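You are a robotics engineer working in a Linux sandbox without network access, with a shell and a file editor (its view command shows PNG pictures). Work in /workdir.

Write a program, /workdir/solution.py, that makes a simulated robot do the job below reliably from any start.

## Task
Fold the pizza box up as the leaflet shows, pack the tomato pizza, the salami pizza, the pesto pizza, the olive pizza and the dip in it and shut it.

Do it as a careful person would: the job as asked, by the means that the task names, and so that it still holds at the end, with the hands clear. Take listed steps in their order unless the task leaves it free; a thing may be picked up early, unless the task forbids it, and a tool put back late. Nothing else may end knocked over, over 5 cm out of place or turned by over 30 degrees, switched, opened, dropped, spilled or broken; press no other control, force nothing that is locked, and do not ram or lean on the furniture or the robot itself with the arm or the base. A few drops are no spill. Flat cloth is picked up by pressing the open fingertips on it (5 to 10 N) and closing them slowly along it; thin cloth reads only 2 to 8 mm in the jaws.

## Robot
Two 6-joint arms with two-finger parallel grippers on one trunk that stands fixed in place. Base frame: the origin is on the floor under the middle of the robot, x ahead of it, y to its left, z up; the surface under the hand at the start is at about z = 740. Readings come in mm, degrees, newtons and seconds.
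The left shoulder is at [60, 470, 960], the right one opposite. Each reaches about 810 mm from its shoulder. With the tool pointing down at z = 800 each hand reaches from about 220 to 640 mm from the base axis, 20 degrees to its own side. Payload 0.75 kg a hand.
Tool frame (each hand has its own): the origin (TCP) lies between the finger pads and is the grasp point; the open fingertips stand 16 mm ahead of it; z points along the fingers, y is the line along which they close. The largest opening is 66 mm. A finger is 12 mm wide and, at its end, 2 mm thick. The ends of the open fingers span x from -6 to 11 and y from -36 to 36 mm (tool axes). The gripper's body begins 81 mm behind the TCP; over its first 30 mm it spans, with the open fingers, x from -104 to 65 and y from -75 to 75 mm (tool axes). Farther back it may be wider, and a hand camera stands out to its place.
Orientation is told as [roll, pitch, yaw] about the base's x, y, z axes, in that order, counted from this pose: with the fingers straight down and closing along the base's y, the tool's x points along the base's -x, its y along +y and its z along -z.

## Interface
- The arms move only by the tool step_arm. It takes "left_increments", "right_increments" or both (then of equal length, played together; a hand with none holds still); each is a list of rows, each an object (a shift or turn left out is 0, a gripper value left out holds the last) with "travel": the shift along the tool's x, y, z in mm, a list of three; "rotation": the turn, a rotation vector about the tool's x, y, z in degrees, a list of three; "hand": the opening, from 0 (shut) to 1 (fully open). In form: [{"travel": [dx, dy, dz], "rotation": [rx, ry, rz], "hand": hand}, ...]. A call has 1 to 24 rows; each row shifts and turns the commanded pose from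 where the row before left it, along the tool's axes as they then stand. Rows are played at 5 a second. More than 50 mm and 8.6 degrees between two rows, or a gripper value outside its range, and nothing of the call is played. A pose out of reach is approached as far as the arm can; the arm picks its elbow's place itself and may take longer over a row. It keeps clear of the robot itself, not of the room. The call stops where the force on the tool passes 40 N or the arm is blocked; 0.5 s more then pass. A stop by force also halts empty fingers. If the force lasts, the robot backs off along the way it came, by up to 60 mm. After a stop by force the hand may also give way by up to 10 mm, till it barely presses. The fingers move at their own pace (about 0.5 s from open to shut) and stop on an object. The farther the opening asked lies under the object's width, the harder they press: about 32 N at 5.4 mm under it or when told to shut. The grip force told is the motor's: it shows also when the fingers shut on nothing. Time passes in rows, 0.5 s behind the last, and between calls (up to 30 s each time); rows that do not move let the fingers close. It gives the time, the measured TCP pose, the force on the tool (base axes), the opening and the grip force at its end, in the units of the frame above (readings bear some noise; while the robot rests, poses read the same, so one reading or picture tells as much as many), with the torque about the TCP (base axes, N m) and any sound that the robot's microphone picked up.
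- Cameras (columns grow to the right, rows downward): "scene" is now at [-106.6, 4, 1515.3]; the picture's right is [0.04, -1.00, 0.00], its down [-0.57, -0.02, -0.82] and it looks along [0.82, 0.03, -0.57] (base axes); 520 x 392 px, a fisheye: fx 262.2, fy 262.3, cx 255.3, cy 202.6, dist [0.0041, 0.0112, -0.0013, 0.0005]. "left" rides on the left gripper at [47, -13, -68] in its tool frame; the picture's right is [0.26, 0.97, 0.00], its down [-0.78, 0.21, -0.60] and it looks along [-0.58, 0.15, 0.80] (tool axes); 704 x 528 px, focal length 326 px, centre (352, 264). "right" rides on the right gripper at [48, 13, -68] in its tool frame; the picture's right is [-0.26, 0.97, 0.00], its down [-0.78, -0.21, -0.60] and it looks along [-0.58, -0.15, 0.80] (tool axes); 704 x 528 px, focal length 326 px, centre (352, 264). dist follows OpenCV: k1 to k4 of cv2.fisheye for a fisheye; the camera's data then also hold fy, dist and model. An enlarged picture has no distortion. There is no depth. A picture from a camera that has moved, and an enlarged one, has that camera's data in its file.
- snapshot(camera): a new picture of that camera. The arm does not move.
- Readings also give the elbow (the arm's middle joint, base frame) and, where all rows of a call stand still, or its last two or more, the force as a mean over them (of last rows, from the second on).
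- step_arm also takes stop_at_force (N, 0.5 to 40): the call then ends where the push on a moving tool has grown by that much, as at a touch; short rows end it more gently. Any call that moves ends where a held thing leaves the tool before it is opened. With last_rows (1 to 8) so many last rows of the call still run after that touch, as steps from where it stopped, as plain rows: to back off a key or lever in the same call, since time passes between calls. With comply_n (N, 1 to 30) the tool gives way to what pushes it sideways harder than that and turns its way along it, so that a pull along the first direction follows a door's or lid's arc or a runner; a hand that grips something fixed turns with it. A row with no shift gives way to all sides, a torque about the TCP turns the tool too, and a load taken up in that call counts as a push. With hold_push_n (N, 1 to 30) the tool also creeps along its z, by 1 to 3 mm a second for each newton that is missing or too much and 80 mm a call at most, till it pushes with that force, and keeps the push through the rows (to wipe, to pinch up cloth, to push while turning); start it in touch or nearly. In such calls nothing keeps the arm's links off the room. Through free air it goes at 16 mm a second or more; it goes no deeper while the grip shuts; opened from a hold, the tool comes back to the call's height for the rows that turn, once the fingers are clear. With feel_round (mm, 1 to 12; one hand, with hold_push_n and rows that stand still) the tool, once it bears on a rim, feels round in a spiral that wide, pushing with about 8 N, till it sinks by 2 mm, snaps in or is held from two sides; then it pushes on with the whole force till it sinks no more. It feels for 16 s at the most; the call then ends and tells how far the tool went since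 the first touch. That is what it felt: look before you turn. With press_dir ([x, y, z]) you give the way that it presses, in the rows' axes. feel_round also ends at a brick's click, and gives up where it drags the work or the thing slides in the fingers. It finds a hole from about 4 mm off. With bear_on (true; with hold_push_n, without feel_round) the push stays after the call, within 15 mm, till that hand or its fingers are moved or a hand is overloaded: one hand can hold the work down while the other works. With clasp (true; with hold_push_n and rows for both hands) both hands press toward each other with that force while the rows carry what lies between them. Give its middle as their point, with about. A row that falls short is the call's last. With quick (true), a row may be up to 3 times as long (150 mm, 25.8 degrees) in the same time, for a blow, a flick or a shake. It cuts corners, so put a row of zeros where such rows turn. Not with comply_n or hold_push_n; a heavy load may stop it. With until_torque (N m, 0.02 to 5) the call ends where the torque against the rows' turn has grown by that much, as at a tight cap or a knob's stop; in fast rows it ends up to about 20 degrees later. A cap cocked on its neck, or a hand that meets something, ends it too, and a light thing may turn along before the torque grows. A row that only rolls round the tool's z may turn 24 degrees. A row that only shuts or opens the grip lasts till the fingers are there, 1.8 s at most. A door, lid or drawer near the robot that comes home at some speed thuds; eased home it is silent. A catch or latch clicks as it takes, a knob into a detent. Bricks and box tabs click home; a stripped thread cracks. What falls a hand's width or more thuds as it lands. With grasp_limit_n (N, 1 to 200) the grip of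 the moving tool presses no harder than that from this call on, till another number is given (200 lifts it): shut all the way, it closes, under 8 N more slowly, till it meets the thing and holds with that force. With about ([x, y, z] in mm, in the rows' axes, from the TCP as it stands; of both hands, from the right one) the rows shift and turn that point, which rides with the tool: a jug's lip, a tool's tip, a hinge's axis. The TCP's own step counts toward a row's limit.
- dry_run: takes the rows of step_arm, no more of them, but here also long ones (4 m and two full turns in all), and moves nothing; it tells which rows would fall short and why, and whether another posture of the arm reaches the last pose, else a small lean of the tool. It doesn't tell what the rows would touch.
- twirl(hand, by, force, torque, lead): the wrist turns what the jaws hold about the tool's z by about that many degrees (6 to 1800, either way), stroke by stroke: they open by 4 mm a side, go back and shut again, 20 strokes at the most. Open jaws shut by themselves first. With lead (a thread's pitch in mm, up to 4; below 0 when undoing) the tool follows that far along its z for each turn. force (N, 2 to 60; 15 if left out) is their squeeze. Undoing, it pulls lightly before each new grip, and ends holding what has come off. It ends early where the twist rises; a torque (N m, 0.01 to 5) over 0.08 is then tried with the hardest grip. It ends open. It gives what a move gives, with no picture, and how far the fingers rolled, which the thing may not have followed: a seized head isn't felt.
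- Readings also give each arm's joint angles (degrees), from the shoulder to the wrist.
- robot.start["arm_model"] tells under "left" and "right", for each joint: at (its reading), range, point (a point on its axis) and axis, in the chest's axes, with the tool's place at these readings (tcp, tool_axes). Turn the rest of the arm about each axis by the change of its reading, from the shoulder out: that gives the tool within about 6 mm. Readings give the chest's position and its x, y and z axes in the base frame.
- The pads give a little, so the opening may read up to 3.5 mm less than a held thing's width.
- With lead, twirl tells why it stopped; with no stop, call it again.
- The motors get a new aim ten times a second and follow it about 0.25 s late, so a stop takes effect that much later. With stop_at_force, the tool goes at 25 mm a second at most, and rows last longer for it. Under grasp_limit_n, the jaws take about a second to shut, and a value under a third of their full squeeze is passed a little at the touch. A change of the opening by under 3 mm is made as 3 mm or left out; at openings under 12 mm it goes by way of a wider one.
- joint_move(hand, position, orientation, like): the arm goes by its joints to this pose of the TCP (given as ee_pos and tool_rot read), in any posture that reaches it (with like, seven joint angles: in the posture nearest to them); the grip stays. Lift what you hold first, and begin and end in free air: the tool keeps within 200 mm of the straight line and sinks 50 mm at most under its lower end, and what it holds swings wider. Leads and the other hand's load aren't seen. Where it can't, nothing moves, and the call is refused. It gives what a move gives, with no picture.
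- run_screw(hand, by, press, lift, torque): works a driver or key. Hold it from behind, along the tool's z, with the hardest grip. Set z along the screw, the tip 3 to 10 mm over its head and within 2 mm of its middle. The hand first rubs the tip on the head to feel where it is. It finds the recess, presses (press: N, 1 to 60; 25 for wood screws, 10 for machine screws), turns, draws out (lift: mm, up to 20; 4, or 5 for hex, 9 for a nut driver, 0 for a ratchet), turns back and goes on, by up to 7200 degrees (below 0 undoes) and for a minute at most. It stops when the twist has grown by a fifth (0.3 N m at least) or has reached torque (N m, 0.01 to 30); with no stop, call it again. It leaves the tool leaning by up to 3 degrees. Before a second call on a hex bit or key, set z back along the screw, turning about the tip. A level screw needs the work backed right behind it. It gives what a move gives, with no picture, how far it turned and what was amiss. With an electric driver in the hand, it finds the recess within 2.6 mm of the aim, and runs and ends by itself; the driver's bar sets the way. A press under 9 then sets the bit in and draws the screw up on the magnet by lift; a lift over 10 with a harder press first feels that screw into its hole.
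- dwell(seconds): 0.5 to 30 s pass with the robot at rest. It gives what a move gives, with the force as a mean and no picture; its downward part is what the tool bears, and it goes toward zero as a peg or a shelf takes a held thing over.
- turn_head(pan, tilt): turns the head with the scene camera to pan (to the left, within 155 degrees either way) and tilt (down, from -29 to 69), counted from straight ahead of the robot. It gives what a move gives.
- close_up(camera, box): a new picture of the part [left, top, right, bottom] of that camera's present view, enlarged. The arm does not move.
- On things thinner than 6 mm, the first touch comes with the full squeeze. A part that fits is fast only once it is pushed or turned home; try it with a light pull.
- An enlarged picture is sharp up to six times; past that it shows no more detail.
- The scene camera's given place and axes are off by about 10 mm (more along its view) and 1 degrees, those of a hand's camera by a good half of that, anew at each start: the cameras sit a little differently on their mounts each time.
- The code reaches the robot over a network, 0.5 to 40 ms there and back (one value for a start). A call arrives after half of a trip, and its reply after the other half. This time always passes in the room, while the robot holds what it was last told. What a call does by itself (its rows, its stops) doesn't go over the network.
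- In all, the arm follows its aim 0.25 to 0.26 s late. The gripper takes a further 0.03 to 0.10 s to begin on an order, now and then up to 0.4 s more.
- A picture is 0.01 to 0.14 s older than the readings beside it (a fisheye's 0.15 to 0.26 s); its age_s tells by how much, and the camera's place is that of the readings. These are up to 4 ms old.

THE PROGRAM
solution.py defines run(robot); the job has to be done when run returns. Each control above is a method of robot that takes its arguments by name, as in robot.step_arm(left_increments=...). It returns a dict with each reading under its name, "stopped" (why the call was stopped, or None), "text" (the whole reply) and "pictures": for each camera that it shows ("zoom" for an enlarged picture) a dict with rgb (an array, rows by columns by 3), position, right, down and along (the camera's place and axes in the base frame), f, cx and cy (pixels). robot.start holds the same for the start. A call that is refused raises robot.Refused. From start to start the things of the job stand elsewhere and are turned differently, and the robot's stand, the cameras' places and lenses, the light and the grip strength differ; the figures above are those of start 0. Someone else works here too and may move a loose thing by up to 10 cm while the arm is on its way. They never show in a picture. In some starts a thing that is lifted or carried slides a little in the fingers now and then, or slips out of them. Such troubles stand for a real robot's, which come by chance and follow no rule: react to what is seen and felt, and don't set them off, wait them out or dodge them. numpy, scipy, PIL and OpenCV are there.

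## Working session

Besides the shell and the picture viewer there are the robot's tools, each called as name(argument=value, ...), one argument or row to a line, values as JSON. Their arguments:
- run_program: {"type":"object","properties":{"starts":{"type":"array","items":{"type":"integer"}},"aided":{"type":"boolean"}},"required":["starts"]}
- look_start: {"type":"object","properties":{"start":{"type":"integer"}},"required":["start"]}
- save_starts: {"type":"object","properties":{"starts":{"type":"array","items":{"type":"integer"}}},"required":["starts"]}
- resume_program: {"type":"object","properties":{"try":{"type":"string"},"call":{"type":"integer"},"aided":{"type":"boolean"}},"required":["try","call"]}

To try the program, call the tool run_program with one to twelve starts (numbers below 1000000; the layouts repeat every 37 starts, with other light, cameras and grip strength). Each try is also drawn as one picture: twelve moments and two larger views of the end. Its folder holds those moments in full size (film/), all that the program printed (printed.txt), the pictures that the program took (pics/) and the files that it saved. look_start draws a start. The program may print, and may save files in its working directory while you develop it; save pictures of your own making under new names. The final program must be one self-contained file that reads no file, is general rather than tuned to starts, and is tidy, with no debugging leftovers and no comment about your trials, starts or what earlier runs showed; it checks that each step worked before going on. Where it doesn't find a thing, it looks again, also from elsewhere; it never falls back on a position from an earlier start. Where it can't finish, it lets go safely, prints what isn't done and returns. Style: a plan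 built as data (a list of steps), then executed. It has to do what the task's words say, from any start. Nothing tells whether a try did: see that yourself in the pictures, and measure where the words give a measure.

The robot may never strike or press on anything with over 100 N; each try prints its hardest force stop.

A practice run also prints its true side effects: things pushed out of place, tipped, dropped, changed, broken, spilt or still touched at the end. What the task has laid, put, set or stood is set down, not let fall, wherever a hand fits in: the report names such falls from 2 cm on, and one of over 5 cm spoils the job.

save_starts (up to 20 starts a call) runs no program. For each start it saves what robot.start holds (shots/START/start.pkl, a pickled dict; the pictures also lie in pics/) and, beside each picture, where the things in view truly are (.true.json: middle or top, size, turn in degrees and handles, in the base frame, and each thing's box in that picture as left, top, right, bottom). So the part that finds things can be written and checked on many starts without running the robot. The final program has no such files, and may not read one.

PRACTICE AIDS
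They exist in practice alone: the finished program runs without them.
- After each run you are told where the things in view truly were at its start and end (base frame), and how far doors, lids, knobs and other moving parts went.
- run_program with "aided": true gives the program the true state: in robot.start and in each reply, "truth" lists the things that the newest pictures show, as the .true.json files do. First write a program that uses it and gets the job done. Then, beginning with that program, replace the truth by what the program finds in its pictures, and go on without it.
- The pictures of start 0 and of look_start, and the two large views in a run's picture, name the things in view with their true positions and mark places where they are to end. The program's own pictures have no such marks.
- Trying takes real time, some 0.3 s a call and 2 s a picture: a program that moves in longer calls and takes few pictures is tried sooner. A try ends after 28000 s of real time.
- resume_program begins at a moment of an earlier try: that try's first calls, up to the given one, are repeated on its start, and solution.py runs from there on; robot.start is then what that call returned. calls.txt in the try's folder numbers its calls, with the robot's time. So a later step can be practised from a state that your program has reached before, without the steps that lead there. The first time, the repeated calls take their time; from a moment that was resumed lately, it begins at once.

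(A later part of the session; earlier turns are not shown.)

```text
pack the pesto pizza: the pesto pizza is not where it was
pack the pesto pizza: the pesto pizza is not where it was
MB 185 calls 1126 first not done: pack the pesto pizza

start 38: the program ran to its end; ended at 1989 s after 1216 calls; force stops 4, the hardest at 42 N; side effects: none; picture: runs/113_start38/film.png
truly, at the start (base frame, mm): pizza box middle [339.0, -141.0, 741.0], turned 2.0 degrees; tomato pizza middle [591.0, 44.0, 759.0], turned -86.0 degrees; pizza box inside top [339.0, -139.0, 743.0], turned 2.0 degrees; salami pizza middle [594.0, -53.0, 759.0], turned -91.0 degrees; pesto pizza middle [596.0, -151.0, 759.0], turned -87.0 degrees; olive pizza middle [599.0, -249.0, 759.0], turned -92.0 degrees; dip middle [601.0, -340.0, 763.0], turned -89.0 degrees; pizza box lid middle [331.0, 87.0, 741.0], turned to 0.0 degrees (shut 90.0, open 0.0); pizza box right lid wing middle [433.0, 94.0, 741.0], turned to 0.0 degrees (shut 90.0, open 0.0); pizza box back wall middle [335.0, -24.0, 741.0], turned to -0.0 degrees (shut 90.0, open 0.0); pizza box left lid wing middle [230.0, 87.0, 741.0], turned to 0.0 degrees (shut 90.0, open 0.0); pizza box lid flap middle [328.0, 194.0, 741.0], turned to 0.0 degrees (shut 90.0, open 0.0); pizza box right back ear middle [446.0, -21.0, 741.0], turned to 0.0 degrees (shut 90.0, open 0.0); pizza box front wall middle [343.0, -258.0, 741.0], turned to -0.0 degrees (shut 90.0, open 0.0); pizza box wall top middle [344.0, -286.0, 741.0], turned to -0.0 degrees (shut 90.0, open 0.0); pizza box inner wall middle [345.0, -314.0, 741.0], turned to 0.0 degrees (shut 90.0, open 0.0)
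truly, at the end (base frame, mm): pizza box middle [356.0, -8.0, 741.0], turned 1.0 degrees; tomato pizza middle [398.0, 46.0, 752.0], turned -88.0 degrees; pizza box inside top [356.0, -6.0, 743.0], turned 1.0 degrees; salami pizza middle [313.0, -48.0, 752.0], turned -88.0 degrees; pesto pizza middle [398.0, -47.0, 752.0], turned -89.0 degrees; olive pizza middle [306.0, 34.0, 752.0], turned -95.0 degrees; dip middle [356.0, -4.0, 756.0], turned 61.0 degrees; pizza box lid flap middle [350.0, 274.0, 884.0], turned to 47.2 degrees (shut 90.0, open 0.0); pizza box lid middle [352.0, 198.0, 817.0], turned to -1.5 degrees (shut 90.0, open 0.0); pizza box left lid wing middle [269.0, 188.0, 835.0], turned to 86.6 degrees (shut 90.0, open 0.0); pizza box right lid wing middle [433.0, 192.0, 835.0], turned to 93.5 degrees (shut 90.0, open 0.0); pizza box wall top middle [358.0, -96.0, 792.0], turned to 85.7 degrees (shut 90.0, open 0.0); pizza box front wall middle [358.0, -100.0, 767.0], turned to 89.4 degrees (shut 90.0, open 0.0); pizza box left front ear middle [302.0, -98.0, 766.0], turned to 89.6 degrees (shut 90.0, open 0.0); pizza box inner wall middle [358.0, -93.0, 767.0], turned to 93.5 degrees (shut 90.0, open 0.0); battery barrel middle [348.0, -547.0, 783.0], turned -90.0 degrees
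truly, parts that move: pizza box lid turns from 90 (shut) to 0 (open) degrees: 0 at the start, -1.5 to 0.8 on the way, -1.5 at the end; pizza box right lid wing turns from 90 (shut) to 0 (open) degrees: 0 at the start, 0 to 163.6 on the way, 93.5 at the end; pizza box back wall turns from 90 (shut) to 0 (open) degrees: -0 at the start, -0 to 90.4 on the way, 34.3 at the end; pizza box left lid wing turns from 90 (shut) to 0 (open) degrees: 0 at the start, 0 to 149 on the way, 86.6 at the end; pizza box lid flap turns from 90 (shut) to 0 (open) degrees: 0 at the start, 0 to 83.2 on the way, 47.2 at the end; pizza box right back ear turns from 90 (shut) to 0 (open) degrees: 0 at the start, -56.4 to 151.3 on the way, 88.6 at the end; pizza box front wall turns from 90 (shut) to 0 (open) degrees: -0 at the start, -0.1 to 90.5 on the way, 89.4 at the end; pizza box wall top turns from 90 (shut) to 0 (open) degrees: -0 at the start, -0.1 to 96.6 on the way, 85.7 at the end
pack the dip: stopped in row 8 (right hand): the force on the tool passed its limit at 40 N (the readings are from after the stop); the commanded pose is now the measured one
pack the dip: stopped in row 8 (right hand): the force on the tool passed its limit at 40 N (the readings are from after the stop); the commanded pose is now the measured one
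pack the dip: stopped in row 8 (right hand): the force on the tool passed its limit at 40 N (the readings are from after the stop); the commanded pose is now the measured one
pack the dip: stopped in row 8 (right hand): the force on the tool passed its limit at 42 N (the readings are from after the stop); the commanded pose is now the measured one
MB 190 calls 1216 first not done: pack the dip

start 45: the program ran to its end; ended at 1747 s after 1061 calls; force stops 0; side effects: none; picture: runs/113_start45/film.png
truly, at the start (base frame, mm): pizza box middle [348.0, -74.0, 741.0], turned -21.0 degrees; tomato pizza middle [605.0, 129.0, 759.0], turned -95.0 degrees; pizza box inside top [348.0, -73.0, 743.0], turned -21.0 degrees; salami pizza middle [592.0, 32.0, 759.0], turned -100.0 degrees; pesto pizza middle [579.0, -65.0, 759.0], turned -96.0 degrees; olive pizza middle [566.0, -162.0, 759.0], turned -101.0 degrees; dip middle [554.0, -252.0, 763.0], turned -98.0 degrees; pizza box right front ear middle [410.0, -224.0, 741.0], turned to -0.0 degrees (shut 90.0, open 0.0); pizza box wall top middle [296.0, -210.0, 741.0], turned to -0.0 degrees (shut 90.0, open 0.0); pizza box front wall middle [306.0, -183.0, 741.0], turned to -0.0 degrees (shut 90.0, open 0.0); pizza box inner wall middle [286.0, -236.0, 741.0], turned to 0.0 degrees (shut 90.0, open 0.0); pizza box right side middle [452.0, -114.0, 741.0], turned to 0.0 degrees (shut 90.0, open 0.0); battery barrel middle [348.0, -447.0, 783.0], turned -90.0 degrees; microphone handle middle [468.0, -457.0, 792.0], turned -90.0 degrees; pizza box left side middle [243.0, -34.0, 741.0], turned to 0.0 degrees (shut 90.0, open 0.0); slim battery middle [348.0, -499.0, 769.0], turned 180.0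 degrees
truly, at the end (base frame, mm): pizza box middle [339.0, -34.0, 741.0], turned 3.0 degrees; battery barrel middle [348.0, -447.0, 783.0], turned -90.0 degrees; pizza box wall top middle [344.0, -123.0, 792.0], turned to 86.7 degrees (shut 90.0, open 0.0); microphone handle middle [468.0, -457.0, 792.0], turned -90.0 degrees; pizza box front wall middle [344.0, -126.0, 767.0], turned to 89.4 degrees (shut 90.0, open 0.0); pizza box left front ear middle [287.0, -126.0, 767.0], turned to 89.6 degrees (shut 90.0, open 0.0); pizza box inner wall middle [344.0, -119.0, 767.0], turned to 92.5 degrees (shut 90.0, open 0.0); cell holder middle [348.0, -487.0, 753.0], turned -90.0 degrees; pizza box lid flap middle [343.0, -114.0, 764.0], turned to 85.2 degrees (shut 90.0, open 0.0); pizza box lid middle [338.0, -27.0, 788.0], turned to 94.5 degrees (shut 90.0, open 0.0); pizza box left side middle [252.0, -39.0, 767.0], turned to 89.6 degrees (shut 90.0, open 0.0); pizza box left lid wing middle [259.0, -35.0, 769.0], turned to 97.5 degrees (shut 90.0, open 0.0); pizza box right side middle [425.0, -29.0, 767.0], turned to 89.8 degrees (shut 90.0, open 0.0); pizza box right lid wing middle [419.0, -25.0, 769.0], turned to 93.4 degrees (shut 90.0, open 0.0); six-sided ring middle [498.0, -542.0, 744.0], turned -90.0 degrees; pizza box back wall middle [333.0, 58.0, 767.0], turned to 87.6 degrees (shut 90.0, open 0.0)
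truly, parts that move: pizza box right front ear turns from 90 (shut) to 0 (open) degrees: -0 at the start, -37.4 to 151.5 on the way, 89.6 at the end; pizza box wall top turns from 90 (shut) to 0 (open) degrees: -0 at the start, -0.1 to 96.7 on the way, 86.7 at the end; pizza box front wall turns from 90 (shut) to 0 (open) degrees: -0 at the start, -0.1 to 90.5 on the way, 89.4 at the end; pizza box inner wall turns from 90 (shut) to 0 (open) degrees: 0 at the start, 0 to 103.4 on the way, 92.5 at the end; pizza box right side turns from 90 (shut) to 0 (open) degrees: 0 at the start, 0 to 149 on the way, 89.8 at the end; pizza box left side turns from 90 (shut) to 0 (open) degrees: 0 at the start, 0 to 148.2 on the way, 89.6 at the end; pizza box left lid wing turns from 90 (shut) to 0 (open) degrees: 0 at the start, -0.2 to 167.7 on the way, 97.5 at the end; pizza box lid flap turns from 90 (shut) to 0 (open) degrees: 0 at the start, 0 to 104.2 on the way, 85.2 at the end
MB 191 calls 1061 first not done: None

start 46: the program ran to its end; ended at 1699 s after 1020 calls; force stops 0; side effects: none; picture: runs/113_start46/film.png
truly, at the start (base frame, mm): pizza box middle [320.0, -123.0, 741.0], turned 12.0 degrees; tomato pizza middle [567.0, 25.0, 759.0], turned -87.0 degrees; pizza box inside top [320.0, -121.0, 743.0], turned 12.0 degrees; salami pizza middle [567.0, -73.0, 759.0], turned -92.0 degrees; pesto pizza middle [568.0, -171.0, 759.0], turned -88.0 degrees; olive pizza middle [568.0, -269.0, 759.0], turned -93.0 degrees; dip middle [569.0, -360.0, 763.0], turned -90.0 degrees; pizza box inner wall middle [357.0, -292.0, 741.0], turned to -0.0 degrees (shut 90.0, open 0.0); pizza box right back ear middle [404.0, 15.0, 741.0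], turned to 0.0 degrees (shut 90.0, open 0.0); pizza box back wall middle [295.0, -9.0, 741.0], turned to -0.0 degrees (shut 90.0, open 0.0); pizza box wall top middle [351.0, -265.0, 741.0], turned to -0.0 degrees (shut 90.0, open 0.0); pizza box right lid wing middle [370.0, 125.0, 741.0], turned to 0.0 degrees (shut 90.0, open 0.0); pizza box front wall middle [345.0, -237.0, 741.0], turned to -0.0 degrees (shut 90.0, open 0.0); pizza box lid middle [271.0, 100.0, 741.0], turned to -0.0 degrees (shut 90.0, open 0.0); pizza box left front ear middle [236.0, -261.0, 741.0], turned to -0.0 degrees (shut 90.0, open 0.0); pizza box right side middle [429.0, -99.0, 741.0], turned to 0.0 degrees (shut 90.0, open 0.0)
truly, at the end (base frame, mm): pizza box middle [336.0, -35.0, 741.0], turned 2.0 degrees; pizza box wall top middle [338.0, -124.0, 792.0], turned to 83.3 degrees (shut 90.0, open 0.0); pizza box front wall middle [339.0, -127.0, 767.0], turned to 89.5 degrees (shut 90.0, open 0.0); pizza box left front ear middle [281.0, -125.0, 767.0], turned to 89.6 degrees (shut 90.0, open 0.0); pizza box inner wall middle [338.0, -120.0, 768.0], turned to 95.9 degrees (shut 90.0, open 0.0); pizza box lid flap middle [338.0, -115.0, 764.0], turned to 85.2 degrees (shut 90.0, open 0.0); battery barrel middle [348.0, -597.0, 783.0], turned -90.0 degrees; pizza box lid middle [335.0, -28.0, 788.0], turned to 94.5 degrees (shut 90.0, open 0.0); pizza box left side middle [249.0, -38.0, 767.0], turned to 89.8 degrees (shut 90.0, open 0.0); pizza box left lid wing middle [255.0, -33.0, 769.0], turned to 93.6 degrees (shut 90.0, open 0.0); pizza box right side middle [422.0, -33.0, 767.0], turned to 89.6 degrees (shut 90.0, open 0.0); pizza box right lid wing middle [415.0,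 -28.0, 769.0], turned to 96.9 degrees (shut 90.0, open 0.0); serving board middle [576.0, -165.0, 745.0], turned -90.0 degrees; microphone handle middle [468.0, -607.0, 792.0], turned -90.0 degrees; pizza box back wall middle [333.0, 57.0, 767.0], turned to 87.6 degrees (shut 90.0, open 0.0); cell holder middle [348.0, -637.0, 753.0], turned -90.0 degrees
truly, parts that move: pizza box inner wall turns from 90 (shut) to 0 (open) degrees: -0 at the start, -0 to 129.8 on the way, 95.9 at the end; pizza box right back ear turns from 90 (shut) to 0 (open) degrees: 0 at the start, -37.2 to 151.1 on the way, 89.5 at the end; pizza box back wall turns from 90 (shut) to 0 (open) degrees: -0 at the start, -0.1 to 90.5 on the way, 87.6 at the end; pizza box wall top turns from 90 (shut) to 0 (open) degrees: -0 at the start, -0.1 to 83.5 on the way, 83.3 at the end; pizza box right lid wing turns from 90 (shut) to 0 (open) degrees: 0 at the start, 0 to 166.7 on the way, 96.9 at the end; pizza box front wall turns from 90 (shut) to 0 (open) degrees: -0 at the start, -0.8 to 90.5 on the way, 89.5 at the end; pizza box lid turns from 90 (shut) to 0 (open) degrees: -0 at the start, -1 to 94.6 on the way, 94.5 at the end; pizza box left front ear turns from 90 (shut) to 0 (open) degrees: -0 at the start, -58.4 to 151.8 on the way, 89.6 at the end
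MB 193 calls 1020 first not done: None

start 48: the program ran to its end; ended at 1587 s after 946 calls; force stops 0; side effects: none; picture: runs/113_start48/film.png
truly, at the start (base frame, mm): pizza box middle [289.0, 62.0, 741.0], turned -27.0 degrees; tomato pizza middle [563.0, -284.0, 759.0], turned 95.0 degrees; pizza box inside top [290.0, 64.0, 743.0], turned -27.0 degrees; salami pizza middle [559.0, -186.0, 759.0], turned 90.0 degrees; pesto pizza middle [555.0, -88.0, 759.0], turned 94.0 degrees; olive pizza middle [552.0, 10.0, 759.0], turned 89.0 degrees; dip middle [548.0, 101.0, 763.0], turned 92.0 degrees; pizza box right front ear middle [336.0, -93.0, 741.0], turned to -0.0 degrees (shut 90.0, open 0.0); pizza box left side middle [189.0, 113.0, 741.0], turned to 0.0 degrees (shut 90.0, open 0.0); pizza box back wall middle [342.0, 167.0, 741.0], turned to -0.0 degrees (shut 90.0, open 0.0); pizza box inner wall middle [211.0, -92.0, 741.0], turned to 0.0 degrees (shut 90.0, open 0.0); pizza box wall top middle [224.0, -67.0, 741.0], turned to -0.0 degrees (shut 90.0, open 0.0); pizza box left back ear middle [242.0, 216.0, 741.0], turned to 0.0 degrees (shut 90.0, open 0.0); pizza box front wall middle [236.0, -42.0, 741.0], turned to -0.0 degrees (shut 90.0, open 0.0); pizza box right side middle [389.0, 12.0, 741.0], turned to 0.0 degrees (shut 90.0, open 0.0); pizza box right back ear middle [441.0, 116.0, 741.0], turned to 0.0 degrees (shut 90.0, open 0.0)
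truly, at the end (base frame, mm): pizza box middle [338.0, -35.0, 741.0], turned 2.0 degrees; battery barrel middle [298.0, -397.0, 783.0], turned -90.0 degrees; microphone handle middle [418.0, -407.0, 792.0], turned -90.0 degrees; cell holder middle [298.0, -437.0, 753.0], turned -90.0 degrees; pizza box wall top middle [342.0, -124.0, 792.0], turned to 86.0 degrees (shut 90.0, open 0.0); pizza box front wall middle [342.0, -127.0, 767.0], turned to 89.4 degrees (shut 90.0, open 0.0); pizza box left front ear middle [285.0, -126.0, 766.0], turned to 89.6 degrees (shut 90.0, open 0.0); pizza box inner wall middle [342.0, -120.0, 767.0], turned to 93.1 degrees (shut 90.0, open 0.0); pizza box lid flap middle [342.0, -115.0, 764.0], turned to 85.2 degrees (shut 90.0, open 0.0); six-sided ring middle [448.0, -492.0, 744.0], turned -90.0 degrees; pizza box lid middle [338.0, -28.0, 788.0], turned to 94.6 degrees (shut 90.0, open 0.0); pizza box left side middle [252.0, -39.0, 767.0], turned to 90.1 degrees (shut 90.0, open 0.0); pizza box left lid wing middle [257.0, -34.0, 769.0], turned to 93.0 degrees (shut 90.0, open 0.0); pizza box right side middle [425.0, -32.0, 767.0], turned to 89.7 degrees (shut 90.0, open 0.0); pizza box right lid wing middle [419.0, -27.0, 769.0], turned to 94.4 degrees (shut 90.0, open 0.0); microphone dock middle [378.0, -607.0, 755.0], turned -90.0 degrees
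truly, parts that move: pizza box right front ear turns from 90 (shut) to 0 (open) degrees: -0 at the start, -28.3 to 151.8 on the way, 89.6 at the end; pizza box left side turns from 90 (shut) to 0 (open) degrees: 0 at the start, 0 to 152.5 on the way, 90.1 at the end; pizza box back wall turns from 90 (shut) to 0 (open) degrees: -0 at the start, -0 to 90.5 on the way, 87.6 at the end; pizza box inner wall turns from 90 (shut) to 0 (open) degrees: 0 at the start, -0.2 to 107.2 on the way, 93.1 at the end; pizza box wall top turns from 90 (shut) to 0 (open) degrees: -0 at the start, -0.1 to 96.9 on the way, 86 at the end; pizza box left back ear turns from 90 (shut) to 0 (open) degrees: 0 at the start, -50.3 to 152.3 on the way, 89.5 at the end; pizza box front wall turns from 90 (shut) to 0 (open) degrees: -0 at the start, -0.1 to 90.6 on the way, 89.4 at the end; pizza box right side turns from 90 (shut) to 0 (open) degrees: 0 at the start, 0 to 148.5 on the way, 89.7 at the end
shut the box: the flap does not go in
MB 195 calls 946 first not done: None

start 50: the program ran to its end; ended at 1691 s after 1023 calls; force stops 1, the hardest at 40 N; side effects: none; picture: runs/113_start50/film.png
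truly, at the start (base frame, mm): pizza box middle [386.0, -163.0, 741.0], turned -9.0 degrees; tomato pizza middle [588.0, 207.0, 759.0], turned -87.0 degrees; pizza box inside top [386.0, -161.0, 743.0], turned -9.0 degrees; salami pizza middle [587.0, 109.0, 759.0], turned -92.0 degrees; pesto pizza middle [587.0, 11.0, 759.0], turned -88.0 degrees; olive pizza middle [587.0, -87.0, 759.0], turned -93.0 degrees; dip middle [587.0, -178.0, 763.0], turned -90.0 degrees; pizza box left lid wing middle [320.0, 81.0, 741.0], turned to 0.0 degrees (shut 90.0, open 0.0); pizza box lid middle [420.0, 63.0, 741.0], turned to 0.0 degrees (shut 90.0, open 0.0); pizza box lid flap middle [435.0, 169.0, 741.0], turned to 0.0 degrees (shut 90.0, open 0.0); pizza box left back ear middle [293.0, -31.0, 741.0], turned to 0.0 degrees (shut 90.0, open 0.0); pizza box front wall middle [368.0, -278.0, 741.0], turned to -0.0 degrees (shut 90.0, open 0.0); pizza box wall top middle [364.0, -306.0, 741.0], turned to -0.0 degrees (shut 90.0, open 0.0); pizza box back wall middle [403.0, -47.0, 741.0], turned to -0.0 degrees (shut 90.0, open 0.0); pizza box inner wall middle [360.0, -334.0, 741.0], turned to 0.0 degrees (shut 90.0, open 0.0); pizza box right front ear middle [478.0, -295.0, 741.0], turned to -0.0 degrees (shut 90.0, open 0.0)
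truly, at the end (base frame, mm): pizza box middle [338.0, -35.0, 741.0], turned 2.0 degrees; battery barrel middle [348.0, -497.0, 783.0], turned -90.0 degrees; pizza box wall top middle [341.0, -123.0, 792.0], turned to 83.6 degrees (shut 90.0, open 0.0); pizza box front wall middle [341.0, -126.0, 767.0], turned to 89.5 degrees (shut 90.0, open 0.0); pizza box left front ear middle [284.0, -125.0, 766.0], turned to 89.6 degrees (shut 90.0, open 0.0); pizza box inner wall middle [341.0, -119.0, 768.0], turned to 95.5 degrees (shut 90.0, open 0.0); pizza box lid flap middle [341.0, -115.0, 764.0], turned to 85.2 degrees (shut 90.0, open 0.0); microphone handle middle [468.0, -507.0, 792.0], turned -90.0 degrees; cell holder middle [348.0, -537.0, 753.0], turned -90.0 degrees; pizza box lid middle [338.0, -27.0, 788.0], turned to 94.6 degrees (shut 90.0, open 0.0); pizza box left side middle [252.0, -37.0, 767.0], turned to 90.1 degrees (shut 90.0, open 0.0); pizza box left lid wing middle [256.0, -33.0, 769.0], turned to 91.1 degrees (shut 90.0, open 0.0); pizza box right side middle [425.0, -32.0, 767.0], turned to 89.6 degrees (shut 90.0, open 0.0); pizza box right lid wing middle [419.0, -27.0, 769.0], turned to 93.3 degrees (shut 90.0, open 0.0); pizza box back wall middle [335.0, 58.0, 767.0], turned to 87.6 degrees (shut 90.0, open 0.0); pizza box left back ear middle [277.0, 52.0, 766.0], turned to 89.5 degrees (shut 90.0, open 0.0)
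truly, parts that move: pizza box left lid wing turns from 90 (shut) to 0 (open) degrees: 0 at the start, 0 to 172 on the way, 91.1 at the end; pizza box lid turns from 90 (shut) to 0 (open) degrees: 0 at the start, -2.2 to 94.6 on the way, 94.6 at the end; pizza box lid flap turns from 90 (shut) to 0 (open) degrees: 0 at the start, 0 to 100.1 on the way, 85.2 at the end; pizza box left back ear turns from 90 (shut) to 0 (open) degrees: 0 at the start, -50.4 to 151.8 on the way, 89.5 at the end; pizza box front wall turns from 90 (shut) to 0 (open) degrees: -0 at the start, -0.4 to 90.5 on the way, 89.5 at the end; pizza box wall top turns from 90 (shut) to 0 (open) degrees: -0 at the start, -0.8 to 85.2 on the way, 83.6 at the end; pizza box back wall turns from 90 (shut) to 0 (open) degrees: -0 at the start, -0.2 to 90.5 on the way, 87.6 at the end; pizza box inner wall turns from 90 (shut) to 0 (open) degrees: 0 at the start, 0 to 127.7 on the way, 95.5 at the end
square the far side: stopped in row 3 (right hand): the force on the tool passed its limit at 40 N (the readings are from after the stop); the commanded pose is now the measured one
MB 186 calls 1023 first not done: None

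start 52: the program ran to its end; ended at 1642 s after 953 calls; force stops 1, the hardest at 40 N; side effects: none; picture: runs/113_start52/film.png
truly, at the start (base frame, mm): pizza box middle [290.0, 2.0, 741.0], turned 19.0 degrees; tomato pizza middle [511.0, 230.0, 759.0], turned -80.0 degrees; pizza box inside top [290.0, 4.0, 743.0], turned 19.0 degrees; salami pizza middle [523.0, 132.0, 759.0], turned -85.0 degrees; pesto pizza middle [535.0, 35.0, 759.0], turned -81.0 degrees; olive pizza middle [547.0, -62.0, 759.0], turned -86.0 degrees; dip middle [558.0, -152.0, 763.0], turned -83.0 degrees; pizza box right back ear middle [357.0, 149.0, 741.0], turned to 0.0 degrees (shut 90.0, open 0.0); pizza box front wall middle [329.0, -108.0, 741.0], turned to -0.0 degrees (shut 90.0, open 0.0); pizza box wall top middle [338.0, -135.0, 741.0], turned to -0.0 degrees (shut 90.0, open 0.0); pizza box inner wall middle [348.0, -161.0, 741.0], turned to -0.0 degrees (shut 90.0, open 0.0); pizza box back wall middle [251.0, 112.0, 741.0], turned to -0.0 degrees (shut 90.0, open 0.0); pizza box right front ear middle [434.0, -72.0, 741.0], turned to -0.0 degrees (shut 90.0, open 0.0); pizza box right side middle [395.0, 39.0, 741.0], turned to 0.0 degrees (shut 90.0, open 0.0); pizza box right lid wing middle [309.0, 254.0, 741.0], turned to 0.0 degrees (shut 90.0, open 0.0); pizza box left front ear middle [224.0, -146.0, 741.0], turned to -0.0 degrees (shut 90.0, open 0.0)
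truly, at the end (base frame, mm): pizza box middle [336.0, -33.0, 741.0], turned 3.0 degrees; battery barrel middle [298.0, -397.0, 783.0], turned -90.0 degrees; microphone handle middle [418.0, -407.0, 792.0], turned -90.0 degrees; cell holder middle [298.0, -437.0, 753.0], turned -90.0 degrees; pizza box wall top middle [342.0, -121.0, 792.0], turned to 85.3 degrees (shut 90.0, open 0.0); pizza box front wall middle [342.0, -124.0, 767.0], turned to 89.4 degrees (shut 90.0, open 0.0); pizza box left front ear middle [284.0, -124.0, 767.0], turned to 89.6 degrees (shut 90.0, open 0.0); pizza box inner wall middle [341.0, -117.0, 767.0], turned to 93.9 degrees (shut 90.0, open 0.0); pizza box lid flap middle [341.0, -113.0, 764.0], turned to 85.2 degrees (shut 90.0, open 0.0); six-sided ring middle [448.0, -492.0, 744.0], turned -90.0 degrees; pizza box lid middle [336.0, -26.0, 788.0], turned to 94.5 degrees (shut 90.0, open 0.0); pizza box left side middle [250.0, -38.0, 767.0], turned to 89.9 degrees (shut 90.0, open 0.0); pizza box left lid wing middle [258.0, -33.0, 769.0], turned to 100.7 degrees (shut 90.0, open 0.0); pizza box right side middle [423.0, -28.0, 767.0], turned to 89.6 degrees (shut 90.0, open 0.0); pizza box right lid wing middle [417.0, -23.0, 769.0], turned to 92.1 degrees (shut 90.0, open 0.0); microphone dock middle [378.0, -607.0, 755.0], turned -90.0 degrees
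truly, parts that move: pizza box right back ear turns from 90 (shut) to 0 (open) degrees: 0 at the start, -39.7 to 149.7 on the way, 89.5 at the end; pizza box front wall turns from 90 (shut) to 0 (open) degrees: -0 at the start, -0.1 to 90.5 on the way, 89.4 at the end; pizza box wall top turns from 90 (shut) to 0 (open) degrees: -0 at the start, -0.1 to 85.6 on the way, 85.3 at the end; pizza box inner wall turns from 90 (shut) to 0 (open) degrees: -0 at the start, -0 to 107.9 on the way, 93.9 at the end; pizza box back wall turns from 90 (shut) to 0 (open) degrees: -0 at the start, -0.3 to 90.5 on the way, 87.7 at the end; pizza box right front ear turns from 90 (shut) to 0 (open) degrees: -0 at the start, -39.7 to 151.4 on the way, 89.6 at the end; pizza box right side turns from 90 (shut) to 0 (open) degrees: 0 at the start, 0 to 149.6 on the way, 89.6 at the end; pizza box right lid wing turns from 90 (shut) to 0 (open) degrees: 0 at the start, 0 to 159.1 on the way, 92.1 at the end
raise the near side: stopped in row 2 (right hand): the force on the tool passed its limit at 40 N (the readings are from after the stop); the commanded pose is now the measured one
MB 192 calls 953 first not done: None

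start 54: the program ran to its end; ended at 1754 s after 1053 calls; force stops 1, the hardest at 40 N; side effects: none; picture: runs/113_start54/film.png
truly, at the start (base frame, mm): pizza box middle [311.0, -78.0, 741.0], turned -11.0 degrees; tomato pizza middle [540.0, 71.0, 759.0], turned -86.0 degrees; pizza box inside top [311.0, -76.0, 743.0], turned -11.0 degrees; salami pizza middle [542.0, -27.0, 759.0], turned -91.0 degrees; pesto pizza middle [543.0, -125.0, 759.0], turned -87.0 degrees; olive pizza middle [544.0, -223.0, 759.0], turned -92.0 degrees; dip middle [545.0, -314.0, 763.0], turned -89.0 degrees; microphone handle middle [418.0, -557.0, 792.0], turned -90.0 degrees; pizza box right front ear middle [397.0, -215.0, 741.0], turned to -0.0 degrees (shut 90.0, open 0.0); pizza box left back ear middle [225.0, 58.0, 741.0], turned to 0.0 degrees (shut 90.0, open 0.0); pizza box back wall middle [334.0, 37.0, 741.0], turned to -0.0 degrees (shut 90.0, open 0.0); pizza box left lid wing middle [257.0, 169.0, 741.0], turned to 0.0 degrees (shut 90.0, open 0.0); pizza box lid middle [356.0, 146.0, 741.0], turned to 0.0 degrees (shut 90.0, open 0.0); pizza box left side middle [202.0, -56.0, 741.0], turned to 0.0 degrees (shut 90.0, open 0.0); pizza box inner wall middle [277.0, -247.0, 741.0], turned to 0.0 degrees (shut 90.0, open 0.0); battery barrel middle [298.0, -547.0, 783.0], turned -90.0 degrees
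truly, at the end (base frame, mm): pizza box middle [328.0, -31.0, 741.0], turned 4.0 degrees; pizza box wall top middle [334.0, -120.0, 792.0], turned to 82.5 degrees (shut 90.0, open 0.0); pizza box front wall middle [335.0, -123.0, 767.0], turned to 89.5 degrees (shut 90.0, open 0.0); pizza box left front ear middle [277.0, -124.0, 767.0], turned to 89.6 degrees (shut 90.0, open 0.0); pizza box inner wall middle [334.0, -116.0, 768.0], turned to 96.6 degrees (shut 90.0, open 0.0); pizza box lid flap middle [334.0, -111.0, 764.0], turned to 85.2 degrees (shut 90.0, open 0.0); battery barrel middle [298.0, -547.0, 783.0], turned -90.0 degrees; microphone handle middle [418.0, -557.0, 792.0], turned -90.0 degrees; pizza box lid middle [327.0, -24.0, 788.0], turned to 94.6 degrees (shut 90.0, open 0.0); pizza box left side middle [241.0, -38.0, 767.0], turned to 89.6 degrees (shut 90.0, open 0.0); pizza box left lid wing middle [247.0, -33.0, 769.0], turned to 92.9 degrees (shut 90.0, open 0.0); cell holder middle [298.0, -587.0, 753.0], turned -90.0 degrees; slim battery middle [298.0, -599.0, 769.0], turned 180.0 degrees; pizza box right side middle [414.0, -25.0, 767.0], turned to 89.9 degrees (shut 90.0, open 0.0); pizza box right lid wing middle [409.0, -21.0, 769.0], turned to 89.9 degrees (shut 90.0, open 0.0); serving board middle [556.0, -119.0, 745.0], turned -90.0 degrees
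truly, parts that move: pizza box right front ear turns from 90 (shut) to 0 (open) degrees: -0 at the start, -36.4 to 152 on the way, 89.6 at the end; pizza box left back ear turns from 90 (shut) to 0 (open) degrees: 0 at the start, -44.4 to 151.5 on the way, 89.5 at the end; pizza box back wall turns from 90 (shut) to 0 (open) degrees: -0 at the start, -0 to 90.5 on the way, 87.6 at the end; pizza box left lid wing turns from 90 (shut) to 0 (open) degrees: 0 at the start, 0 to 156.7 on the way, 92.9 at the end; pizza box lid turns from 90 (shut) to 0 (open) degrees: 0 at the start, -1.5 to 94.6 on the way, 94.6 at the end; pizza box left side turns from 90 (shut) to 0 (open) degrees: 0 at the start, 0 to 150.7 on the way, 89.6 at the end; pizza box inner wall turns from 90 (shut) to 0 (open) degrees: 0 at the start, 0 to 128 on the way, 96.6 at the end; pizza box lid flap turns from 90 (shut) to 0 (open) degrees: 0 at the start, 0 to 100.9 on the way, 85.2 at the end
raise the near side: stopped in row 1 (right hand): the force on the tool passed its limit at 40 N (the readings are from after the stop); the commanded pose is now the measured one
MB 195 calls 1053 first not done: None
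```

```bash
cd /workdir; python3 fin.py 113 | cut -c1-330; cat lg.sh
```

```text
== 113_start37 pack the pesto pizza: the pesto pizza is not where it was / pack the pesto pizza: the pesto pizza is not where it was / pack the pesto pizza: the pesto pizza is not where it was / pack the pesto pizza: the pesto pizza is not where it was / pack the pesto pizza: the pesto pizza is not where it was / MB 185 calls 11
   repeats: raise far side x4, raise near side x4, square far side x2, square near side x3, fold in near wing x2, pack salami pizza x2, pack pesto pizza x7
   ['1126 END fw=89 wt=86 iw=94 bw=34 lid=-1 flap=48 fs=90 ffe=90 fbe=90 fwg=89 ns=90 nfe=90 nbe=89 nwg=94 box338,-39,741,3,0']
== 113_start38 pack the dip: stopped in row 8 (right hand): the force on the tool passed its limit at 40 N (the readings are from after the stop); the commanded pose is now the measured one / pack the dip: stopped in row 8 (right hand): the force on the tool passed its limit at 40 N (the readings are from after the stop); the co
   repeats: raise far side x6, raise near side x5, square far side x3, square near side x2, fold in far wing x2, pack salami pizza x2, pack dip x7
   ['1216 END fw=89 wt=86 iw=94 bw=35 lid=-2 flap=47 fs=89 ffe=90 fbe=89 fwg=94 ns=92 nfe=90 nbe=89 nwg=87 box356,-8,741,1,0']
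== 113_start45 MB 191 calls 1061 first not done: None
   repeats: raise far side x6, raise near side x5, square far side x2, square near side x2, fold in near wing x2, pack salami pizza x2
   tom 46,54 z752 y0 t0 | sal -43,54 z752 y-1 t0 | pes -42,-46 z752 y1 t0 | oli 44,-43 z752 y-1 t0 | dip 0,4 z756 y85 t0
   ['1061 END fw=89 wt=87 iw=92 bw=87 lid=94 flap=85 fs=90 ffe=90 fbe=89 fwg=93 ns=89 nfe=90 nbe=90 nwg=98 box339,-34,741,3,0']
== 113_start46 MB 193 calls 1020 first not done: None
   repeats: raise far side x5, raise near side x5, square far side x2, square near side x2, lift inner wall x2, fold in far wing x2
   tom 43,53 z752 y0 t0 | sal -44,-46 z752 y1 t0 | pes 44,-45 z752 y-1 t0 | oli -44,37 z752 y0 t0 | dip 4,2 z756 y-28 t0
   ['1020 END fw=90 wt=83 iw=96 bw=87 lid=94 flap=85 fs=90 ffe=90 fbe=90 fwg=97 ns=90 nfe=90 nbe=89 nwg=94 box336,-35,741,2,0']
== 113_start48 shut the box: the flap does not go in / MB 195 calls 946 first not done: None
   repeats: raise far side x5, raise near side x4, square far side x2, square near side x2
   tom -44,-47 z752 y1 t0 | sal 45,-43 z752 y0 t0 | pes -43,51 z752 y0 t0 | oli 45,54 z752 y0 t0 | dip -1,1 z756 y-26 t0
   ['946 END fw=89 wt=86 iw=93 bw=87 lid=95 flap=85 fs=90 ffe=90 fbe=89 fwg=94 ns=90 nfe=90 nbe=90 nwg=93 box338,-35,741,2,0']
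== 113_start50 square the far side: stopped in row 3 (right hand): the force on the tool passed its limit at 40 N (the readings are from after the stop); the commanded pose is now the measured one / MB 186 calls 1023 first not done: None
   repeats: raise far side x5, raise near side x5, square far side x3, square near side x2, pack pesto pizza x2
   tom 44,50 z752 y1 t0 | sal -45,51 z752 y-1 t0 | pes 42,-46 z752 y1 t0 | oli -46,-46 z752 y-1 t0 | dip -2,1 z756 y33 t0
   ['1023 END fw=90 wt=84 iw=96 bw=87 lid=95 flap=85 fs=90 ffe=90 fbe=90 fwg=93 ns=90 nfe=90 nbe=90 nwg=91 box338,-35,741,2,0']
== 113_start51 raise the far side: stopped in row 2 (right hand): the force on the tool passed its limit at 40 N (the readings are from after the stop); the commanded pose is now the measured one / MB 195 calls 1037 first not done: None
   repeats: raise far side x6, raise near side x4, square far side x2, square near side x2, pack salami pizza x2, pack pesto pizza x2
   tom 43,53 z752 y0 t0 | sal -46,52 z752 y0 t0 | pes 44,-42 z752 y0 t0 | oli -44,-43 z752 y1 t0 | dip -2,3 z756 y27 t0
   ['1037 END fw=89 wt=85 iw=94 bw=87 lid=95 flap=85 fs=90 ffe=90 fbe=89 fwg=90 ns=89 nfe=90 nbe=90 nwg=92 box333,-34,741,5,0']
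== 113_start52 raise the near side: stopped in row 2 (right hand): the force on the tool passed its limit at 40 N (the readings are from after the stop); the commanded pose is now the measured one / MB 192 calls 953 first not done: None
   repeats: raise far side x6, raise near side x4, square far side x2, square near side x2, fold in near wing x2
   tom 44,52 z752 y1 t0 | sal -45,51 z752 y0 t0 | pes 45,-41 z752 y1 t0 | oli -45,-45 z752 y1 t0 | dip -3,4 z756 y72 t0
   ['953 END fw=89 wt=85 iw=94 bw=87 lid=94 flap=85 fs=89 ffe=90 fbe=90 fwg=92 ns=90 nfe=90 nbe=90 nwg=101 box336,-33,741,3,0']
== 113_start54 raise the near side: stopped in row 1 (right hand): the force on the tool passed its limit at 40 N (the readings are from after the stop); the commanded pose is now the measured one / MB 195 calls 1053 first not done: None
   repeats: raise far side x7, raise near side x4, square far side x2, square near side x2, lift inner wall x2, raise front wall x2
   tom 45,51 z752 y0 t0 | sal -44,-46 z752 y0 t0 | pes 41,-44 z752 y-1 t0 | oli -43,53 z752 y1 t0 | dip -2,5 z756 y-89 t0
   ['1053 END fw=90 wt=82 iw=97 bw=87 lid=95 flap=85 fs=90 ffe=90 fbe=90 fwg=90 ns=89 nfe=90 nbe=90 nwg=93 box328,-31,741,4,0']
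== 113_start55 MB 193 calls 990 first not done: None
   repeats: raise far side x5, raise near side x5, square far side x2, square near side x2
   tom 44,52 z752 y0 t0 | sal -44,-42 z752 y1 t0 | pes 43,-43 z752 y0 t0 | oli -45,43 z752 y0 t0 | dip 0,5 z756 y-20 t0
   ['990 END fw=90 wt=84 iw=95 bw=87 lid=95 flap=85 fs=90 ffe=90 fbe=89 fwg=88 ns=89 nfe=90 nbe=90 nwg=88 box340,-27,741,5,0']
#!/bin/bash
# lg.sh RUN START [pattern] : the log without travel lines
f=$(ls -d /workdir/runs/$(printf %03d $1)_start$2*/ | head -1)log.txt
if [ -z "$3" ]; then grep -v "^[0-9]* \(travel\|withdraw\|settle\|turn_head\)" $f | cut -c1-${W:-140}; else grep "$3" $f | cut -c1-${W:-140}; fi
```

```bash
cd /workdir; awk '/ATTEMPT pack the salami/{f=1} f' runs/113_start37/log.txt | cut -c1-230 | head -90
```

```text
856 ==== ATTEMPT pack the salami pizza fw=89 wt=86 iw=94 bw=34 flap=48 fs=90 ffe=90 fbe=90 fwg=89 ns=90 nfe=90 nbe=89 nwg=94 box337,-34,741,3,0
857 travel l:e[-137.9  110.5   68.1] F[-4.  1. -0.] w66.0 g0.0  
858 travel l:e[-1.5 -0.1 -1.8] F[-5.  4.  1.] w66.0 g0.1  
860 travel l:e[-0.9 -0.6 -1. ] F[-4.  2.  1.] w66.0 g0.0  
861 close_in l:e[ 1.  -1.2  3.9] F[-6.  4.  5.] w66.0 g0.0 pes599,-34,759,-92,0 
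862 settle l:e[ 1.1 -1.8  3.9] F[ 8. -4.  1.] w66.0 g0.1  
863 settle l:e[ 1.5 -2.1  3.9] F[ 6. -3.  2.] w66.0 g0.0  
864 settle l:e[ 0.8 -1.8  3.6] F[-2.  0.  5.] w66.0 g0.2  
865 pack l:e[ 0.5 -1.7  3.4] F[-1.  1.  2.] w49.6 g4.0 sal606,62,759,-91,0 pes600,-34,759,-92,0 oli593,-131,759,-97,0 
866 pack l:e[ 1.  -1.6  3.3] F[-1. -0.  1.] w44.8 g3.6 sal607,61,760,-88,0 
867 shove l:e[1.9 0.4 3.3] F[ 3. -2. -1.] w44.6 g2.7 sal601,68,760,-52,0 
868 let_go l:e[1.6 0.1 3.8] F[ 2. -1. -3.] w55.6 g0.2 sal601,68,759,-52,0 pes599,-34,759,-92,0 oli593,-132,759,-97,0 
869 let_go l:e[ 1.2 -1.9 -1.2] F[ 4. -2. -3.] w55.6 g0.1  
870 travel l:e[ 167.5 -170.5  -88.1] F[ 4. -3. -2.] w55.6 g0.1  
871 travel l:e[ 84.8 -88.7 -47.5] F[ 3. -3. -1.] w55.6 g0.1  
872 travel l:e[ 0.2 -1.   0.1] F[ 3. -1.  0.] w55.6 g0.1  
873 withdraw l:e[-0.6 -1.1  0.1] F[ 2. -1. -0.] w65.6 g0.0  
876 LOOK [337.1 -35.  740. ] 3.4 d[ 0.1 -1. ] 0.4 m619/4 rms0.35 iw=104.0(94)
878 travel l:e[-0.7  0.3  0.3] F[ 3. -2.  1.] w65.6 g0.1  
879 withdraw l:e[-0.9  0.4  0.2] F[2. 0. 1.] w65.6 g0.0  
880 travel r:e[-0.4 -0.1 -0.8] F[3. 1. 0.] w65.6 g0.0  
881 withdraw r:e[-0.6 -0.2 -1. ] F[3. 2. 0.] w65.6 g0.0  
882 ==== RESULT 856 pack the salami pizza  t2396
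882 ==== ATTEMPT pack the salami pizza fw=89 wt=86 iw=94 bw=34 flap=48 fs=90 ffe=90 fbe=90 fwg=89 ns=90 nfe=90 nbe=89 nwg=94 box337,-34,741,3,0
883 travel r:e[-1.  -2.1 -0.1] F[-3. -2.  1.] w65.6 g0.1  
884 withdraw r:e[-0.8 -1.9  0.1] F[-4. -2. -0.] w65.6 g0.1  
885 travel l:e[ 0.4  0.8 -1. ] F[ 0. -0.  1.] w65.6 g0.1  
887 travel l:e[ 0.5  0.2 -0.9] F[ 1. -0.  1.] w65.6 g0.0  
888 close_in l:e[ 0.4  0.1 -0.7] F[-2.  1.  1.] w65.6 g0.1 sal602,68,759,-52,0 pes600,-34,759,-92,0 dip586,-223,763,-94,0 
889 pack l:e[ 1.4 -0.9 -0.9] F[-5.  4.  4.] w47.2 g3.7  
890 pack l:e[ 1.6 -1.1 -0.9] F[-2.  1.  4.] w42.8 g2.6 sal602,67,760,-52,0 
891 carry l:e[ 1.  -0.6 -0.7] F[ 4. -3. -2.] w43.4 g4.2 sal602,68,810,-52,1 
892 travel l:e[ 1.4  1.4 -0.4] F[ 3. -4. -2.] w43.4 g4.5 sal301,9,834,-89,17 
894 carry l:e[-0.2  1.2  0. ] F[ 1. -1.  1.] w43.4 g4.2 sal291,16,775,-89,17 
895 settle l:e[-0.9  0.7 -0.3] F[-2.  4. -1.] w43.4 g4.2 sal290,16,775,-89,17 
896 settle l:e[-0.  -0.6  0.9] F[-2.  3. -0.] w43.4 g4.4 sal291,15,776,-89,17 
897 carry l:e[ 0.2 -0.2  1.5] F[0. 0. 2.] w43.4 g4.0 sal291,15,762,-89,16 
898 let_go l:e[-0.8 -1.1 -0.2] F[-3.  4.  2.] w54.4 g0.0 sal290,17,752,-88,0 
899 let_go l:e[ 0.1  1.  -0.7] F[-1. -0. -2.] w54.4 g0.0  
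900 travel l:e[ -15.4 -153.5  -75.8] F[ 2. -3. -1.] w54.4 g0.1  
901 travel l:e[ 2.3 -1.   2.1] F[ 3. -1.  0.] w54.4 g0.2  
902 withdraw l:e[ 2.4 -0.1  2.1] F[ 3. -1.  1.] w66.0 g0.1  
905 LOOK [337.1 -35.  740. ] 3.4 d[ 0.1 -1. ] 0.4 m624/13 rms0.35 iw=104.1(94)
906 ==== RESULT 882 pack the salami pizza ok t2458
906 ==== ATTEMPT pack the pesto pizza fw=89 wt=86 iw=94 bw=34 flap=48 fs=90 ffe=90 fbe=90 fwg=89 ns=90 nfe=90 nbe=89 nwg=94 box337,-34,741,3,0
907 travel r:e[0.9 0.1 0.3] F[-4. -3.  1.] w65.6 g0.1  
909 travel r:e[-0.1  0.1 -0.8] F[-5. -3. -1.] w65.6 g0.2  
910 close_in r:e[-2.9 -1.2 -1.9] F[-6. -4.  2.] w65.6 g0.0  
911 settle r:e[-2.4 -0.8 -2. ] F[-5. -2.  1.] w65.6 g0.0  
912 settle r:e[-2.1 -1.2 -2.2] F[-6. -4.  2.] w65.6 g0.7  
913 settle r:e[-2.1 -1.2 -2.1] F[-7. -4.  2.] w65.8 g0.6  
914 pack r:e[-2.9 -0.2 -2.2] F[-4. -2.  3.] w49.6 g3.0 pes598,-29,759,-101,0 oli598,-132,759,-98,0 dip591,-223,763,-95,0 
915 pack r:e[-2.9 -0.1 -2.2] F[-3. -1.  3.] w49.4 g2.9  
916 shove r:e[-0.1 -1.6 -0.9] F[ 5.  4. -3.] w47.2 g1.4 pes598,-37,763,-137,2 oli600,-132,759,-98,0 dip591,-222,763,-95,0 
917 let_go r:e[ 0.2 -1.9 -0.4] F[ 5.  3. -2.] w58.2 g0.1 pes598,-37,759,-137,0 
918 let_go r:e[-1.  -1.4 -1.1] F[ 3.  3. -2.] w58.2 g0.1  
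919 travel r:e[ 0.3  0.5 -0.4] F[ 3.  2. -1.] w58.2 g0.0  
920 withdraw r:e[-0.5  0.3 -0.4] F[ 3.  2. -1.] w66.0 g0.0  
923 LOOK [337. -35. 740.] 3.4 d[ 0. -1.] 0.4 m614/14 rms0.34 iw=104.2(94)
925 travel l:e[-0.2  1.  -0.3] F[ 3. -1.  0.] w66.0 g0.1  
926 withdraw l:e[-0.4  1.1 -0.4] F[ 3. -1. -0.] w66.0 g0.1  
927 travel r:e[-1.4  0.2  0.2] F[3. 0. 1.] w66.0 g0.1  
928 withdraw r:e[-1.6  0.1  0.1] F[3. 1. 0.] w66.0 g0.1  
929 ==== RESULT 906 pack the pesto pizza  t2511
929 ==== ATTEMPT pack the pesto pizza fw=89 wt=86 iw=94 bw=34 flap=48 fs=90 ffe=90 fbe=90 fwg=89 ns=90 nfe=90 nbe=89 nwg=94 box337,-34,741,3,0
930 travel l:e[-0.9  1.4 -0. ] F[-2.  1. -3.] w66.0 g0.1  
931 withdraw l:e[-0.8  1.3  0.2] F[-3.  1. -2.] w66.0 g0.1  
932 travel r:e[-3.4 -1.5 -1.1] F[-5. -4.  0.] w66.0 g0.0  
934 travel r:e[-3.1 -0.7 -1.2] F[-5. -3.  0.] w66.0 g0.1  
935 close_in r:e[-2.1 -1.4 -0.8] F[-4. -3.  1.] w66.0 g0.0  
936 settle r:e[-0.9 -0.6 -0.9] F[2. 2. 0.] w66.0 g0.1  
937 pack r:e[-1.2 -0.6 -1.3] F[-0.  0. -0.] w46.4 g3.3 pes598,-36,759,-137,0 
938 pack r:e[-2.2 -1.5 -1.5] F[-5. -4.  2.] w42.8 g5.0 pes597,-37,759,-137,0 
939 carry r:e[-1.9 -0.9 -2.6] F[ 1.  0. -3.] w42.8 g5.6 pes598,-36,808,-137,0 
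940 travel r:e[-4.   2.2 -0.9] F[ 2.  3. -2.] w42.8 g4.5 pes299,-68,830,-83,22 
942 carry r:e[-0.2  0.8  2. ] F[ 0. -1.  6.] w42.8 g5.0 box337,-35,741,3,0 tom377,20,752,-86,0 sal290,16,752,-89,0 pes297,-101,776,-73,61 
943 settle r:e[-0.8  0.5  1.5] F[-2. -2.  2.] w42.8 g5.4  
944 settle r:e[-0.7  0.4  1.5] F[-2. -3.  4.] w42.8 g4.1  
945 settle r:e[-0.7  0.5  1.4] F[-3. -3.  4.] w42.8 g5.2 pes297,-102,776,-73,61 
946 carry r:e[-0.3  1.6  3.8] F[0. 0. 5.] w44.0 g5.3 sal290,15,752,-89,0 pes299,-99,774,-83,57 
947 let_go r:e[-2.3  0.4  1. ] F[-3. -2.  1.] w55.0 g0.0 bw=33 box338,-38,741,3,0 tom377,18,752,-86,0 sal291,13,752,-89,0 pes299,-100,773,-86,56 
948 let_go r:e[-1.5 -1.  -0.4] F[-1. -0. -2.] w55.0 g0.0 box338,-39,741,3,0 tom378,17,752,-86,0 sal291,12,752,-89,0 pes301,-101,773,-86,56 
949 travel r:e[-1.4 -0.7  2.3] F[ 3.  2. -1.] w55.0 g0.1 bw=34 
950 withdraw r:e[-1.8 -2.3  2.1] F[3. 2. 0.] w66.0 g0.1  
953 LOOK [337.8 -39.4 740. ] 3.2 d[-0.2 -0.4] 0.2 m605/15 rms0.35 iw=104.2(94)
955 travel l:e[ 1.   1.  -0.5] F[ 2. -1.  0.] w66.0 g0.0  
956 withdraw l:e[ 0.9  1.1 -0.6] F[ 3. -2.  1.] w66.0 g0.0  
957 travel r:e[ 0.8 -0.1  0.6] F[3. 1. 0.] w66.0 g0.1  
958 withdraw r:e[ 0.6 -0.2  0.5] F[ 2.  2. -0.] w66.0 g0.1  
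961 travel r:e[ 0.3 -3.4 -0.8] F[-2. -4. -0.] w66.0 g0.0  
```

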